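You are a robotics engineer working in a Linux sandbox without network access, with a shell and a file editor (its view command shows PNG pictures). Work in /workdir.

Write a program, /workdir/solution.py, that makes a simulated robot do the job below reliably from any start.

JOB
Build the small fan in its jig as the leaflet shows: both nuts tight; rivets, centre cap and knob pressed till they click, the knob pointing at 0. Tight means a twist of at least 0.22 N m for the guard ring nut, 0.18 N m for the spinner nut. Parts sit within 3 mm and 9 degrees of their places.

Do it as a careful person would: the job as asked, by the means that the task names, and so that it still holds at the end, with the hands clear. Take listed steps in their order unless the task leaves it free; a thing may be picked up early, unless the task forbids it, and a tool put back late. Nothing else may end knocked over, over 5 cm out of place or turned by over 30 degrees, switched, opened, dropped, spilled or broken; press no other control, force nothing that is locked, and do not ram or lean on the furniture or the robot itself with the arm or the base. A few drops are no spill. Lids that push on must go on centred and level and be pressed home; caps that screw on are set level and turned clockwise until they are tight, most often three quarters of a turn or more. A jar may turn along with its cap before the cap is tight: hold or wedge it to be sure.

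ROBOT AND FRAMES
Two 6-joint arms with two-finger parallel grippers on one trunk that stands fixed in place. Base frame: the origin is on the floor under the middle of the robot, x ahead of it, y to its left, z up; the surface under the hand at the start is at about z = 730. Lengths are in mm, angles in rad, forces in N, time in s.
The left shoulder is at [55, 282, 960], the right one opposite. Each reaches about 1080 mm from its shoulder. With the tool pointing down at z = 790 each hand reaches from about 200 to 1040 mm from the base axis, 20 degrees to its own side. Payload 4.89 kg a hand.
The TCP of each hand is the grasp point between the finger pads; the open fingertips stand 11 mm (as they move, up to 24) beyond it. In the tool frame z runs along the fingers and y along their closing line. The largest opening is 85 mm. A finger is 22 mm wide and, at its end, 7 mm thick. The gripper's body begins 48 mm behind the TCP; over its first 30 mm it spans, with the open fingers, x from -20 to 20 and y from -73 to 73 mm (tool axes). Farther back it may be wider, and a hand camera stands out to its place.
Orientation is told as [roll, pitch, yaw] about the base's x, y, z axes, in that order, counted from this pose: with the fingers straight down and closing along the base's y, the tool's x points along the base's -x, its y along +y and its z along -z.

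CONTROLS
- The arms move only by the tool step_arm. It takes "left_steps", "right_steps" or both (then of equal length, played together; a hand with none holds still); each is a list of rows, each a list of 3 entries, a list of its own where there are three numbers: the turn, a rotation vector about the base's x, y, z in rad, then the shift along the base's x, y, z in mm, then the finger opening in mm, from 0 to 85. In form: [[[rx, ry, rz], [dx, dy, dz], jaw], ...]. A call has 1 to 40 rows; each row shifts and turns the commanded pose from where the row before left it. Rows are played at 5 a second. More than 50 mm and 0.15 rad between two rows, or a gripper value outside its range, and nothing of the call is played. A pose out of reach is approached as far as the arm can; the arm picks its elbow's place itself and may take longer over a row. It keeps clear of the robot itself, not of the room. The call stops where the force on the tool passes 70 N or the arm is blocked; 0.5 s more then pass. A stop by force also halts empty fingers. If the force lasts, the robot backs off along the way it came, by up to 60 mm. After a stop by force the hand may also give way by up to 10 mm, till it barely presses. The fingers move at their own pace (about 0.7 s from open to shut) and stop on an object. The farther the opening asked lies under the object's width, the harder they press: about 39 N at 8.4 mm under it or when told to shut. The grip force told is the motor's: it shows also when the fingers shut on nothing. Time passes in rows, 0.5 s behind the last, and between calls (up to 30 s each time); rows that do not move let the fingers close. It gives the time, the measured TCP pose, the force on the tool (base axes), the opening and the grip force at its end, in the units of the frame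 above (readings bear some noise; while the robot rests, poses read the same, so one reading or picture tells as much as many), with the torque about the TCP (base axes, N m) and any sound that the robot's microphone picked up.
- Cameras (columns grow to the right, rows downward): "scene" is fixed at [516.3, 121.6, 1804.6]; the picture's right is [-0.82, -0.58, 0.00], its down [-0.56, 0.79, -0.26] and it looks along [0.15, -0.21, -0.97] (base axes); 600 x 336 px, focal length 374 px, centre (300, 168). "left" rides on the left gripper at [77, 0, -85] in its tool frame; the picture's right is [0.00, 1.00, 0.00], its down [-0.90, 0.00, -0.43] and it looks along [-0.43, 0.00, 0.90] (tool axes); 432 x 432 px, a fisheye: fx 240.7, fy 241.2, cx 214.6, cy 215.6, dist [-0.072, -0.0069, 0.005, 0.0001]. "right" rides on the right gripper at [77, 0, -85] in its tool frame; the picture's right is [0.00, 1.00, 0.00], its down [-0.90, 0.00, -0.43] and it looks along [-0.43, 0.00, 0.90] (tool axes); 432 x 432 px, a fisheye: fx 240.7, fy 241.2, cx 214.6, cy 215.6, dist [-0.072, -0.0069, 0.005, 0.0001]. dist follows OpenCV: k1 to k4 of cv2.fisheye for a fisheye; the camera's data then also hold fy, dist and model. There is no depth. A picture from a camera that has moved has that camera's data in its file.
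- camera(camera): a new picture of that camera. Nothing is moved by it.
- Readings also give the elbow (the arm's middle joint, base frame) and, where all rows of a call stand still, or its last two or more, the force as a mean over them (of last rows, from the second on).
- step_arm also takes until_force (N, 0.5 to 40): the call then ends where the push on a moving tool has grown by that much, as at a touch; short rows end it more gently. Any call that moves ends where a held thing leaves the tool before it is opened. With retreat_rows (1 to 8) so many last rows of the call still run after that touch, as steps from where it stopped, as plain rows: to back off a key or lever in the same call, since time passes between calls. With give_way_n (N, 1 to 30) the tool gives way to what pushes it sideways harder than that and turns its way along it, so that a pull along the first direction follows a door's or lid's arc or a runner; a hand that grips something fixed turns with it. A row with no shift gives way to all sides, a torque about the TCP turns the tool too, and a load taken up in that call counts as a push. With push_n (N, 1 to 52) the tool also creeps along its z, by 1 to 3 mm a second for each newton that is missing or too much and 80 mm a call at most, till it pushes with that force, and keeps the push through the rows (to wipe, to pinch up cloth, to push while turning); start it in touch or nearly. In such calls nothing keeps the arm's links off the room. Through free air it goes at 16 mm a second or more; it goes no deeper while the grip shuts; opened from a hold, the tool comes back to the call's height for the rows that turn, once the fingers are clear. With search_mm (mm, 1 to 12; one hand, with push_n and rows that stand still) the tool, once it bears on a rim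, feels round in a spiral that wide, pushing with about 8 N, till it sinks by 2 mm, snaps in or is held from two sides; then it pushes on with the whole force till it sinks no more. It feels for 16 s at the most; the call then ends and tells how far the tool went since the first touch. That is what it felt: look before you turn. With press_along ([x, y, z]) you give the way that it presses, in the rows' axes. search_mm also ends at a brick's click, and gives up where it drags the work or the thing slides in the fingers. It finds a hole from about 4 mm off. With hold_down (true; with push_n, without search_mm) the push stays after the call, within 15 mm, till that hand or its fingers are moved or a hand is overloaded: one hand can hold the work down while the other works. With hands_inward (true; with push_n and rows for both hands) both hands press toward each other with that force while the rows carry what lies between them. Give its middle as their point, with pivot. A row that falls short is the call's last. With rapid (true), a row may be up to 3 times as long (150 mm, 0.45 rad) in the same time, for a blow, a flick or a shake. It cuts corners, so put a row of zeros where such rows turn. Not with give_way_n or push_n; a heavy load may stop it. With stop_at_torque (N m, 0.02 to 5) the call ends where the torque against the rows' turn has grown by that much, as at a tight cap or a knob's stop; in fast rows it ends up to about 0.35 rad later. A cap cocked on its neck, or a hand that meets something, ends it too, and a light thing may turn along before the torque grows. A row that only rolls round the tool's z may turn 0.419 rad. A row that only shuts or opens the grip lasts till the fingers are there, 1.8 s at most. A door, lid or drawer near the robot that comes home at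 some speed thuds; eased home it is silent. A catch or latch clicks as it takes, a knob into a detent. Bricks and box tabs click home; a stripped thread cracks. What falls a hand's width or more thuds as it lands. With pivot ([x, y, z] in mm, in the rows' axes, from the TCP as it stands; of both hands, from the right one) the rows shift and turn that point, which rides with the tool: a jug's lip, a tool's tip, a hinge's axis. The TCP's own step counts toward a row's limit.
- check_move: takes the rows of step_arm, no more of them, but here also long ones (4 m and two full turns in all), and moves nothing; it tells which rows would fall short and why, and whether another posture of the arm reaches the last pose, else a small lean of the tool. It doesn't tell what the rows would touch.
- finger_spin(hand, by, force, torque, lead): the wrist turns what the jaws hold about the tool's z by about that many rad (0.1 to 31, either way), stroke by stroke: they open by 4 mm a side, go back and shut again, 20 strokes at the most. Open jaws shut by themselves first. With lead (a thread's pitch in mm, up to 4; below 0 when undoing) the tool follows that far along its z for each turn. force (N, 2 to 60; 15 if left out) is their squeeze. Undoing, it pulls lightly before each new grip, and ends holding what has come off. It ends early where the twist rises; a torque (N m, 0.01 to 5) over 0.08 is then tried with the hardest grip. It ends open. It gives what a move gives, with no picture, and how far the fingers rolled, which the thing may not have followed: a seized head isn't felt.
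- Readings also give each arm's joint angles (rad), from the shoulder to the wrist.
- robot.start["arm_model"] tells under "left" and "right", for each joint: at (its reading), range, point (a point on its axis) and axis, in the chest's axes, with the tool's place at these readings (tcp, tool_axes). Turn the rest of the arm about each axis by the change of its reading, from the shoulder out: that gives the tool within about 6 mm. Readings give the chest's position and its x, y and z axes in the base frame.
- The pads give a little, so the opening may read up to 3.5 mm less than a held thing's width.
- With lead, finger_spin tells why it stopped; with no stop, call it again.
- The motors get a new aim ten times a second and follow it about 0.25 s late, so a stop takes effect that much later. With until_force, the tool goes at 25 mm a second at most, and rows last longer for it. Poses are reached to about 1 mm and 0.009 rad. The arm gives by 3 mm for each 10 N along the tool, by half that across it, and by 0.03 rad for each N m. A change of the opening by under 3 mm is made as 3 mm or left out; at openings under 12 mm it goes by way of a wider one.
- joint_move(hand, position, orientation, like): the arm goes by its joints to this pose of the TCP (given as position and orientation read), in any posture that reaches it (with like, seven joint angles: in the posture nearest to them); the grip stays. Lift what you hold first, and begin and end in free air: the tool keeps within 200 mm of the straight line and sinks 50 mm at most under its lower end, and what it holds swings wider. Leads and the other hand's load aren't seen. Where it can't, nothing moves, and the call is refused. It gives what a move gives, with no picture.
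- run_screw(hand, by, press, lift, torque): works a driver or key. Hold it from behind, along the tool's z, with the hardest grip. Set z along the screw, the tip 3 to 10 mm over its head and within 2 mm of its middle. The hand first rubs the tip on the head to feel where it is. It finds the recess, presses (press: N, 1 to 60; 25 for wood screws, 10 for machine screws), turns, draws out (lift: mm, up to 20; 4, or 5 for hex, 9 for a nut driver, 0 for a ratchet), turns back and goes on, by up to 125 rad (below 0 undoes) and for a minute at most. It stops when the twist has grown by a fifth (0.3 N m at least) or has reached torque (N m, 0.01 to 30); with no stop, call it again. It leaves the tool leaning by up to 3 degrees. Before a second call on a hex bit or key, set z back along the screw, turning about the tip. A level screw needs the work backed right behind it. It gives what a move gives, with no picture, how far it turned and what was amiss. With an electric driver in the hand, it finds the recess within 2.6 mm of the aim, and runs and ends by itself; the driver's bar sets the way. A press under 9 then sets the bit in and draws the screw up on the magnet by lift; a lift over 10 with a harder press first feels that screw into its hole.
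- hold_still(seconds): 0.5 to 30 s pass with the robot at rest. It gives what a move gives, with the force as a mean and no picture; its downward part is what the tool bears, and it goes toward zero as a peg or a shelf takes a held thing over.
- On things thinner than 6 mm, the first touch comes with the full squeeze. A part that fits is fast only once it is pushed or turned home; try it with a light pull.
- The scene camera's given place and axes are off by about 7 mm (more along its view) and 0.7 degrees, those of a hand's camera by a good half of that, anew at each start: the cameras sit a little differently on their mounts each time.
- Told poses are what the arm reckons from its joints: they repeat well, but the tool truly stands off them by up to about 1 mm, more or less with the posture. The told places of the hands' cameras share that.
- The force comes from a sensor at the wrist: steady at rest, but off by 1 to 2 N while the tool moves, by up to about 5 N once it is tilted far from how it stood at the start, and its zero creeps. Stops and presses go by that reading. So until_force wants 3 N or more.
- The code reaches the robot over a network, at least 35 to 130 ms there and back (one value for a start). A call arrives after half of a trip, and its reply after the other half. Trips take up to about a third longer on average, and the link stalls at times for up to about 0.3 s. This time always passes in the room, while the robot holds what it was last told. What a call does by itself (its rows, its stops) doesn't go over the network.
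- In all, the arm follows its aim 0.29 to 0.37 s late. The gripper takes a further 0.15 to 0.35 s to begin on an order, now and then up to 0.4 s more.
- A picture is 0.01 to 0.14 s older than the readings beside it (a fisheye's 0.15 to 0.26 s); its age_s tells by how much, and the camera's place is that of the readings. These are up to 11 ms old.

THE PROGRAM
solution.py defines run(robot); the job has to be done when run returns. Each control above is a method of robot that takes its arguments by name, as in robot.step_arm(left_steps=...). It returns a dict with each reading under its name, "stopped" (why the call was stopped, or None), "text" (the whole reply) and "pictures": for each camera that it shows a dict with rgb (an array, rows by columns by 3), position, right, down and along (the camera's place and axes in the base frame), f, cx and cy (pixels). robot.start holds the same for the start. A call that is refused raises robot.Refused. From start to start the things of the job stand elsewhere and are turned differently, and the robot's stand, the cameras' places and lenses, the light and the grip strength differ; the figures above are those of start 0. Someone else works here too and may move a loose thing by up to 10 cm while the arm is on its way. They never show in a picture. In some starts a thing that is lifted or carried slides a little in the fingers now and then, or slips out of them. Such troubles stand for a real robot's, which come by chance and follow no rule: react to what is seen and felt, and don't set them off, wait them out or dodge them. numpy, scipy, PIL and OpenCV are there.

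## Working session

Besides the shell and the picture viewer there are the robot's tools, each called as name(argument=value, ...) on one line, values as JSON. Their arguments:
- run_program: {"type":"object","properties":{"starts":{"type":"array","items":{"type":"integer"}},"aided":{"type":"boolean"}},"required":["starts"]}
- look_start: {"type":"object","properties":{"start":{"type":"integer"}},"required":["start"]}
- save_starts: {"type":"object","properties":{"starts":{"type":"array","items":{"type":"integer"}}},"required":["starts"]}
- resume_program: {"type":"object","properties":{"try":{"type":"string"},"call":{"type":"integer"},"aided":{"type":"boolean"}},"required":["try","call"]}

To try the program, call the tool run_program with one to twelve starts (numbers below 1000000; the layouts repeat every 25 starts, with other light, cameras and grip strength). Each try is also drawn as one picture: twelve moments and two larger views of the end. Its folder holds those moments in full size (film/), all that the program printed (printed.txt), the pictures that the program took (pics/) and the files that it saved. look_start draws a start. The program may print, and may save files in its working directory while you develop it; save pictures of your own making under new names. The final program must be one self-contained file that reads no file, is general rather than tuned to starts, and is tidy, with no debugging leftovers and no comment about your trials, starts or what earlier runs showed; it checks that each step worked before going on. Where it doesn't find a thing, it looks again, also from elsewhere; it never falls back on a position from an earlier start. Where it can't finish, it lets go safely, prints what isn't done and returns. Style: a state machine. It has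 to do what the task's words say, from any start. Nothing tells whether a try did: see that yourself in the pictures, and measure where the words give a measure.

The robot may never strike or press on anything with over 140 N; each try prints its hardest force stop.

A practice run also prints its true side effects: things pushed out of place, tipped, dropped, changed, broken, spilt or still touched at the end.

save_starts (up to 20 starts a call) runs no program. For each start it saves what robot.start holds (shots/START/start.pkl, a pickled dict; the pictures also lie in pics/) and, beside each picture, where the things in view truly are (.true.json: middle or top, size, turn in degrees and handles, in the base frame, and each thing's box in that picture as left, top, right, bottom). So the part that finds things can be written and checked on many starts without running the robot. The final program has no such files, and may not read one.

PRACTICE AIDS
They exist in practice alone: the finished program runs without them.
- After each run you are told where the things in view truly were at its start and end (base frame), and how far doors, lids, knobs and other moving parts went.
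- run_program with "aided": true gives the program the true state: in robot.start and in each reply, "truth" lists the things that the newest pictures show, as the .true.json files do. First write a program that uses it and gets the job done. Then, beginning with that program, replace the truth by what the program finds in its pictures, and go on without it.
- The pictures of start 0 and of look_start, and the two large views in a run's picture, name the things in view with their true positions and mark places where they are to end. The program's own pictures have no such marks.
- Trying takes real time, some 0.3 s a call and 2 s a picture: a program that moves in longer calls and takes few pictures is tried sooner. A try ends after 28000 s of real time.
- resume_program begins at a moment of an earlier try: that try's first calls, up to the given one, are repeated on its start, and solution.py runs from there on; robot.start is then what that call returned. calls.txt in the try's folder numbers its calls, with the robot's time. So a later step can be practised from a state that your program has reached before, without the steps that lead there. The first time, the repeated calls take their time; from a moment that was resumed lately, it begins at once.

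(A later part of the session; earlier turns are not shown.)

```bash
cd /workdir && cat build.sh && ls -d tmp/src_v* && for d in $(find . -maxdepth 3 -type d \( -name '031_*' -o -name '03[2-9]_*' \) | sort); do echo "$d: $(ls $d | tr '\n' ' ' | cut -c1-150)"; done | head -70
```

```text
#!/bin/bash
# build.sh [dev files]: without one, the plain program
cd /workdir
if [ -n "$1" ]; then cat src/*.py dev/harness.py dev/main.py $(for f in "$@"; do [ $f != dev/main.py ] && echo $f; done) > solution.py; else cat src/*.py > solution.py; fi
python3 - <<'P'
import ast,builtins,symtable
s=open('/workdir/solution.py').read(); t=symtable.symtable(s,'s','exec')
known={x.get_name() for x in t.get_symbols() if x.is_assigned() or x.is_imported() or x.is_namespace()}|set(dir(builtins))
def walk(t):
    for x in t.get_symbols():
        if x.is_global() and x.is_referenced() and x.get_name() not in known: print('UNDEFINED',x.get_name(),'in',t.get_name())
    for c in t.get_children(): walk(c)
walk(t); print('built',s.count('\n'),'lines')
P
tmp/src_v1
tmp/src_v2
tmp/src_v3
tmp/src_v4
tmp/src_v5
tmp/src_v6
tmp/src_v7
tmp/src_v8
./runs/031_start1001: calls.txt film film.png pics printed.txt solution.py 
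./runs/031_start1002: calls.txt film film.png pics printed.txt solution.py 
./runs/032_start414: calls.txt ck0289.pkl ck0297.pkl ck0303.pkl ck0306.pkl ck0315.pkl ck0323.pkl ck0326.pkl ck0329.pkl ck0338.pkl ck0347.pkl ck0350.pkl ck0359.pkl ck0362.p
./runs/033_start324: calls.txt ck0282.pkl ck0285.pkl ck0290.pkl ck0297.pkl film film.png fit0288_locate_guard_gri.pkl fit0293_close_in_gri.pkl fit0299_in_hand_gri.pkl fit0
./runs/034_start313: calls.txt ck0296.pkl ck0299.pkl ck0308.pkl film film.png fit0302_locate_guard_gri.pkl fit0306_locate_guard_gri.pkl fit0310_locate_guard_gri.pkl log.tx
./runs/035_start313: calls.txt ck0296.pkl ck0298.pkl film film.png fit0300_in_hand_gri.pkl fit0307_sitting_gri.pkl log.txt pics printed.txt solution.py v0300.pkl v0307.pkl
./runs/036_start500: calls.txt ck0035.pkl ck0040.pkl ck0053.pkl ck0058.pkl ck0065.pkl ck0076.pkl ck0080.pkl ck0087.pkl ck0132.pkl ck0136.pkl ck0143.pkl ck0154.pkl ck0159.p
./runs/036_start503: calls.txt ck0035.pkl ck0040.pkl ck0047.pkl ck0058.pkl ck0062.pkl ck0069.pkl ck0114.pkl ck0118.pkl ck0125.pkl ck0137.pkl ck0142.pkl ck0149.pkl ck0160.p
./runs/036_start505: calls.txt ck0043.pkl ck0048.pkl ck0055.pkl ck0066.pkl ck0070.pkl ck0077.pkl ck0122.pkl ck0126.pkl ck0133.pkl ck0144.pkl ck0149.pkl ck0156.pkl ck0169.p
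./runs/036_start506: calls.txt ck0033.pkl ck0038.pkl ck0046.pkl ck0057.pkl ck0061.pkl ck0068.pkl ck0113.pkl ck0117.pkl ck0124.pkl ck0135.pkl ck0140.pkl ck0147.pkl ck0159.p
./runs/036_start507: calls.txt ck0033.pkl ck0038.pkl ck0045.pkl ck0056.pkl ck0060.pkl ck0067.pkl ck0112.pkl ck0115.pkl ck0120.pkl ck0127.pkl ck0139.pkl ck0144.pkl ck0152.p
./runs/036_start509: calls.txt ck0033.pkl ck0038.pkl ck0051.pkl ck0056.pkl ck0063.pkl ck0074.pkl ck0078.pkl ck0085.pkl ck0130.pkl ck0134.pkl ck0141.pkl ck0152.pkl ck0157.p
./runs/036_start512: calls.txt ck0033.pkl ck0038.pkl ck0045.pkl ck0056.pkl ck0060.pkl ck0067.pkl ck0112.pkl ck0116.pkl ck0123.pkl ck0134.pkl ck0139.pkl ck0146.pkl ck0159.p
./runs/036_start513: calls.txt ck0033.pkl ck0038.pkl ck0045.pkl ck0046.pkl ck0049.pkl ck0058.pkl ck0065.pkl ck0076.pkl ck0079.pkl ck0084.pkl ck0091.pkl ck0102.pkl ck0107.p
./runs/036_start516: calls.txt ck0033.pkl ck0038.pkl ck0051.pkl ck0056.pkl ck0063.pkl ck0074.pkl ck0078.pkl ck0085.pkl ck0131.pkl ck0135.pkl ck0142.pkl ck0145.pkl ck0148.p
./runs/036_start519: calls.txt ck0033.pkl ck0038.pkl ck0045.pkl ck0056.pkl ck0060.pkl ck0067.pkl ck0112.pkl ck0116.pkl ck0123.pkl ck0135.pkl ck0140.pkl ck0147.pkl ck0158.p
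./runs/036_start521: calls.txt ck0033.pkl ck0038.pkl ck0045.pkl ck0056.pkl ck0060.pkl ck0068.pkl ck0113.pkl ck0118.pkl ck0126.pkl ck0139.pkl ck0143.pkl ck0150.pkl ck0162.p
./runs/036_start523: calls.txt ck0033.pkl ck0038.pkl ck0045.pkl ck0048.pkl ck0053.pkl ck0060.pkl ck0072.pkl ck0076.pkl ck0083.pkl ck0128.pkl ck0132.pkl ck0139.pkl ck0151.p
./runs/037_start500: calls.txt ck0316.pkl ck0323.pkl ck0335.pkl ck0338.pkl ck0342.pkl ck0349.pkl ck0361.pkl ck0364.pkl ck0368.pkl ck0375.pkl ck0387.pkl ck0390.pkl ck0394.p
./runs/038_start525: calls.txt ck0033.pkl ck0038.pkl ck0051.pkl ck0056.pkl ck0063.pkl ck0074.pkl ck0078.pkl ck0085.pkl ck0130.pkl ck0134.pkl ck0145.pkl ck0148.pkl ck0151.p
./runs/038_start527: calls.txt ck0033.pkl ck0038.pkl ck0049.pkl ck0052.pkl ck0061.pkl ck0064.pkl ck0067.pkl ck0076.pkl ck0083.pkl ck0094.pkl ck0098.pkl ck0105.pkl ck0155.p
./runs/038_start529: calls.txt ck0033.pkl ck0038.pkl ck0045.pkl ck0056.pkl ck0060.pkl ck0067.pkl ck0112.pkl ck0116.pkl ck0123.pkl ck0135.pkl ck0140.pkl ck0147.pkl ck0158.p
./runs/038_start530: calls.txt ck0035.pkl ck0040.pkl ck0047.pkl ck0058.pkl ck0062.pkl ck0069.pkl ck0115.pkl ck0119.pkl ck0126.pkl ck0137.pkl ck0142.pkl ck0153.pkl ck0156.p
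./runs/038_start533: calls.txt ck0035.pkl ck0040.pkl ck0047.pkl ck0060.pkl ck0063.pkl ck0068.pkl ck0075.pkl ck0088.pkl ck0091.pkl ck0095.pkl ck0102.pkl ck0115.pkl ck0120.p
./runs/038_start535: calls.txt ck0034.pkl ck0039.pkl ck0046.pkl ck0057.pkl ck0061.pkl ck0068.pkl ck0113.pkl ck0117.pkl ck0129.pkl ck0132.pkl ck0135.pkl ck0143.pkl ck0156.p
./runs/038_start536: calls.txt ck0035.pkl ck0039.pkl ck0052.pkl ck0057.pkl ck0064.pkl ck0075.pkl ck0079.pkl ck0090.pkl ck0093.pkl ck0103.pkl ck0117.pkl ck0126.pkl ck0133.p
./runs/038_start539: calls.txt ck0033.pkl ck0038.pkl ck0045.pkl ck0048.pkl ck0053.pkl ck0064.pkl ck0067.pkl ck0076.pkl ck0083.pkl ck0094.pkl ck0098.pkl ck0105.pkl ck0151.p
./runs/038_start542: calls.txt ck0043.pkl ck0048.pkl ck0061.pkl ck0066.pkl ck0073.pkl ck0084.pkl ck0087.pkl ck0095.pkl ck0103.pkl ck0105.pkl ck0113.pkl ck0115.pkl ck0118.p
./runs/038_start545: calls.txt ck0043.pkl ck0048.pkl ck0055.pkl ck0066.pkl ck0070.pkl ck0078.pkl ck0123.pkl ck0128.pkl ck0136.pkl ck0148.pkl ck0152.pkl ck0159.pkl ck0170.p
./runs/038_start547: calls.txt ck0035.pkl ck0040.pkl ck0053.pkl ck0058.pkl ck0065.pkl ck0076.pkl ck0080.pkl ck0087.pkl ck0132.pkl ck0136.pkl ck0143.pkl ck0154.pkl ck0159.p
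./runs/038_start549: calls.txt ck0035.pkl ck0040.pkl ck0047.pkl ck0058.pkl ck0062.pkl ck0070.pkl ck0115.pkl ck0120.pkl ck0128.pkl ck0139.pkl ck0143.pkl ck0150.pkl ck0161.p
```

```bash
cd /workdir && for d in $(find . -maxdepth 3 -type d -name '031_*' | sort); do echo "== $d"; ls -l --time-style=full-iso $d | head -20; cat $d/printed.txt | tail -30; echo "slips: $(grep -c 'left the tool' $d/calls.txt)"; done; ls -l --time-style=full-iso solution.py tmp/src_v7 tmp/src_v8 src; find . -name 'solution*.py' -not -path './solution.py' | head -20
```

```text
== ./runs/031_start1001
total 1464
-rw-r--r-- 1 agent agent    9801 1970-01-01 00:00:00.000000000 +0000 calls.txt
drwxr-xr-x 2 agent agent    4096 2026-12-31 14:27:33.229247903 +0000 film
-rw-r--r-- 1 agent agent 1338495 1970-01-01 00:00:00.000000000 +0000 film.png
drwxr-xr-x 2 agent agent   12288 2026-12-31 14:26:14.432221496 +0000 pics
-rw-r--r-- 1 agent agent      18 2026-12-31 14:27:08.325931064 +0000 printed.txt
-rw-r--r-- 1 agent agent  123457 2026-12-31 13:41:51.044498264 +0000 solution.py
The fan is built.
slips: 0
== ./runs/031_start1002
total 1504
-rw-r--r-- 1 agent agent   12330 1970-01-01 00:00:00.000000000 +0000 calls.txt
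drwxr-xr-x 2 agent agent    4096 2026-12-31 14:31:20.005257468 +0000 film
-rw-r--r-- 1 agent agent 1375542 1970-01-01 00:00:00.000000000 +0000 film.png
drwxr-xr-x 2 agent agent   12288 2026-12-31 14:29:50.080057679 +0000 pics
-rw-r--r-- 1 agent agent     157 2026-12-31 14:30:37.199226982 +0000 printed.txt
-rw-r--r-- 1 agent agent  123457 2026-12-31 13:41:50.708096453 +0000 solution.py
rivet: the right hand was held up: stopped in row 6 (right hand): the held thing left the tool; the commanded pose is now the measured one
The fan is built.
slips: 0
-rw-r--r-- 1 agent agent 141855 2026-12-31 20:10:09.234501836 +0000 solution.py

src:
total 148
-rw-r--r-- 1 agent agent  2447 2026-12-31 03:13:45.748802109 +0000 a_base.py
-rw-r--r-- 1 agent agent  8506 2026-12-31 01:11:44.803995065 +0000 b_arm.py
-rw-r--r-- 1 agent agent 14861 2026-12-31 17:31:17.990152534 +0000 c_vision.py
-rw-r--r-- 1 agent agent  5195 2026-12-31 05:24:13.453174996 +0000 d_jig.py
-rw-r--r-- 1 agent agent 27391 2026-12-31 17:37:13.844852751 +0000 e_parts.py
-rw-r--r-- 1 agent agent 14677 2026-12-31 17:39:15.248062585 +0000 f_find.py
-rw-r--r-- 1 agent agent 14020 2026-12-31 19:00:50.309975834 +0000 g_cell.py
-rw-r--r-- 1 agent agent 13017 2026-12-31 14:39:48.729877807 +0000 h_plan.py
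-rw-r--r-- 1 agent agent 30775 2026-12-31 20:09:55.837713294 +0000 i_job.py

tmp/src_v7:
total 144
-rw-r--r-- 1 agent agent  2447 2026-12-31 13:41:13.097964363 +0000 a_base.py
-rw-r--r-- 1 agent agent  8506 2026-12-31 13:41:13.098119023 +0000 b_arm.py
-rw-r--r-- 1 agent agent 14911 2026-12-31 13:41:13.098159633 +0000 c_vision.py
-rw-r--r-- 1 agent agent  5195 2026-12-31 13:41:13.098023653 +0000 d_jig.py
-rw-r--r-- 1 agent agent 25750 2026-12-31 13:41:13.098059233 +0000 e_parts.py
-rw-r--r-- 1 agent agent 13042 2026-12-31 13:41:13.098093753 +0000 f_find.py
-rw-r--r-- 1 agent agent 13817 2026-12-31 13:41:13.098039063 +0000 g_cell.py
-rw-r--r-- 1 agent agent 10881 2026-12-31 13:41:13.098004563 +0000 h_plan.py
-rw-r--r-- 1 agent agent 28908 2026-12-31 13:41:13.098137203 +0000 i_job.py

tmp/src_v8:
total 148
-rw-r--r-- 1 agent agent  2447 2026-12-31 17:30:44.609453438 +0000 a_base.py
-rw-r--r-- 1 agent agent  8506 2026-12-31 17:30:44.609892118 +0000 b_arm.py
-rw-r--r-- 1 agent agent 14911 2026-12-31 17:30:44.609939539 +0000 c_vision.py
-rw-r--r-- 1 agent agent  5195 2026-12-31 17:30:44.609777458 +0000 d_jig.py
-rw-r--r-- 1 agent agent 27026 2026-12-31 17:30:44.609845358 +0000 e_parts.py
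-rw-r--r-- 1 agent agent 13485 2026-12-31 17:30:44.609870688 +0000 f_find.py
-rw-r--r-- 1 agent agent 13966 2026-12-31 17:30:44.609820878 +0000 g_cell.py
-rw-r--r-- 1 agent agent 13017 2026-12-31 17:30:44.609506098 +0000 h_plan.py
-rw-r--r-- 1 agent agent 30292 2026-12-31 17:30:44.609910608 +0000 i_job.py
./runs/023_start108/solution.py
./runs/018_start44/solution.py
./runs/012_start10/solution.py
./runs/024_start109/solution.py
./runs/029_start309/solution.py
./runs/026_start206/solution.py
./runs/017_start10/solution.py
./runs/009_start18/solution.py
./runs/029_start310/solution.py
./runs/013_start10/solution.py
./runs/029_start307/solution.py
./runs/038_start525/solution.py
./runs/023_start101/solution.py
./runs/038_start539/solution.py
./runs/016_start10/solution.py
./runs/026_start210/solution.py
./runs/018_start48/solution.py
./runs/029_start317/solution.py
./runs/038_start547/solution.py
./runs/036_start513/solution.py
```

```bash
cd /workdir && for r in 031 032 033 034 035 036 037 038; do f=$(ls -d runs/${r}_*/solution.py | head -1); echo "$r file-reading lines: $(grep -cE '\bopen\(|pickle\.load' $f)"; done
cp solution.py tmp/solution_injection_build.py
cp runs/031_start1002/solution.py solution.py
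cat src/*.py > solution_newer.py
cmp solution.py runs/031_start1001/solution.py && cat tmp/src_v7/*.py | cmp - solution.py && echo "solution.py is the program of run 031"
python3 -m py_compile solution.py solution_newer.py && echo compiled
echo "--- search() and run(): delivered vs newer"
for pat in '/    def search(self)/,/    def examine/p' '/    def run(self/,/# ---- what is where/p'; do diff <(sed -n "$pat" solution.py) <(sed -n "$pat" solution_newer.py); done
echo "--- ends of the last two batches"
for d in runs/036_* runs/038_*; do echo "$d: $(tail -1 $d/printed.txt | cut -c1-110)"; done
```

```text
031 file-reading lines: 0
032 file-reading lines: 7
033 file-reading lines: 7
034 file-reading lines: 7
035 file-reading lines: 7
036 file-reading lines: 7
037 file-reading lines: 7
038 file-reading lines: 7
solution.py is the program of run 031
compiled
--- search() and run(): delivered vs newer
6,7c6,8
<             found = locate_guard([view], part, target + UP * 60)
<             cell.loose += [found] * (found.trust > 0.25 and found.pose[2, 3] > cell.jig[2, 3] - 60)
---
>             found = locate_guard(cell, [view], part, target + UP * 60)
>             if found.trust > 0.25 and found.pose[2, 3] > cell.jig[2, 3] - 60:
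>                 cell.loose.append(found)
11c12
<             cell.loose += [Found(part, pose(place - part.heart()), LEAST_TRUST + 0.05 - 0.01 * k, True)
---
>             cell.loose += [Found(part, pose(place - part.heart()), GUESS - 0.01 * k, True)
6c6
<             except (Setback, self.robot.Refused) as trouble:
---
>             except (Setback, self.robot.Refused, ValueError, cv2.error) as trouble:
--- ends of the last two batches
runs/036_start500: Not done: grille, rivet, rivet, rivet, rivet, centre cap, knob
runs/036_start503: The fan is built.
runs/036_start505: Not done: grille, rivet, rivet, rivet, rivet, centre cap, knob
runs/036_start506: Not done: grille, rivet, rivet, rivet, rivet, centre cap, knob
runs/036_start507: The fan is built.
runs/036_start509: Not done: grille, rivet, rivet, rivet, rivet, centre cap, knob
runs/036_start512: Not done: grille, rivet, rivet, rivet, rivet, centre cap, knob
runs/036_start513: Not done: grille, rivet, rivet, rivet, rivet, centre cap, knob
runs/036_start516: Not done: grille, rivet, rivet, rivet, rivet, centre cap, knob
runs/036_start519: Not done: rivet, centre cap, knob
runs/036_start521: Not done: grille, rivet, rivet, rivet, rivet, centre cap, knob
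runs/036_start523: Not done: grille, rivet, rivet, rivet, rivet, centre cap, knob
runs/038_start525: The fan is built.
runs/038_start527: Not done: grille, rivet, rivet, rivet, rivet, centre cap, knob
runs/038_start529: Not done: rivet, rivet, centre cap, knob
runs/038_start530: The fan is built.
runs/038_start533: The fan is built.
runs/038_start535: The fan is built.
runs/038_start536: The fan is built.
runs/038_start539: Not done: rivet, rivet, centre cap, knob
runs/038_start542: The fan is built.
runs/038_start545: The fan is built.
runs/038_start547: The fan is built.
runs/038_start549: The fan is built.
```

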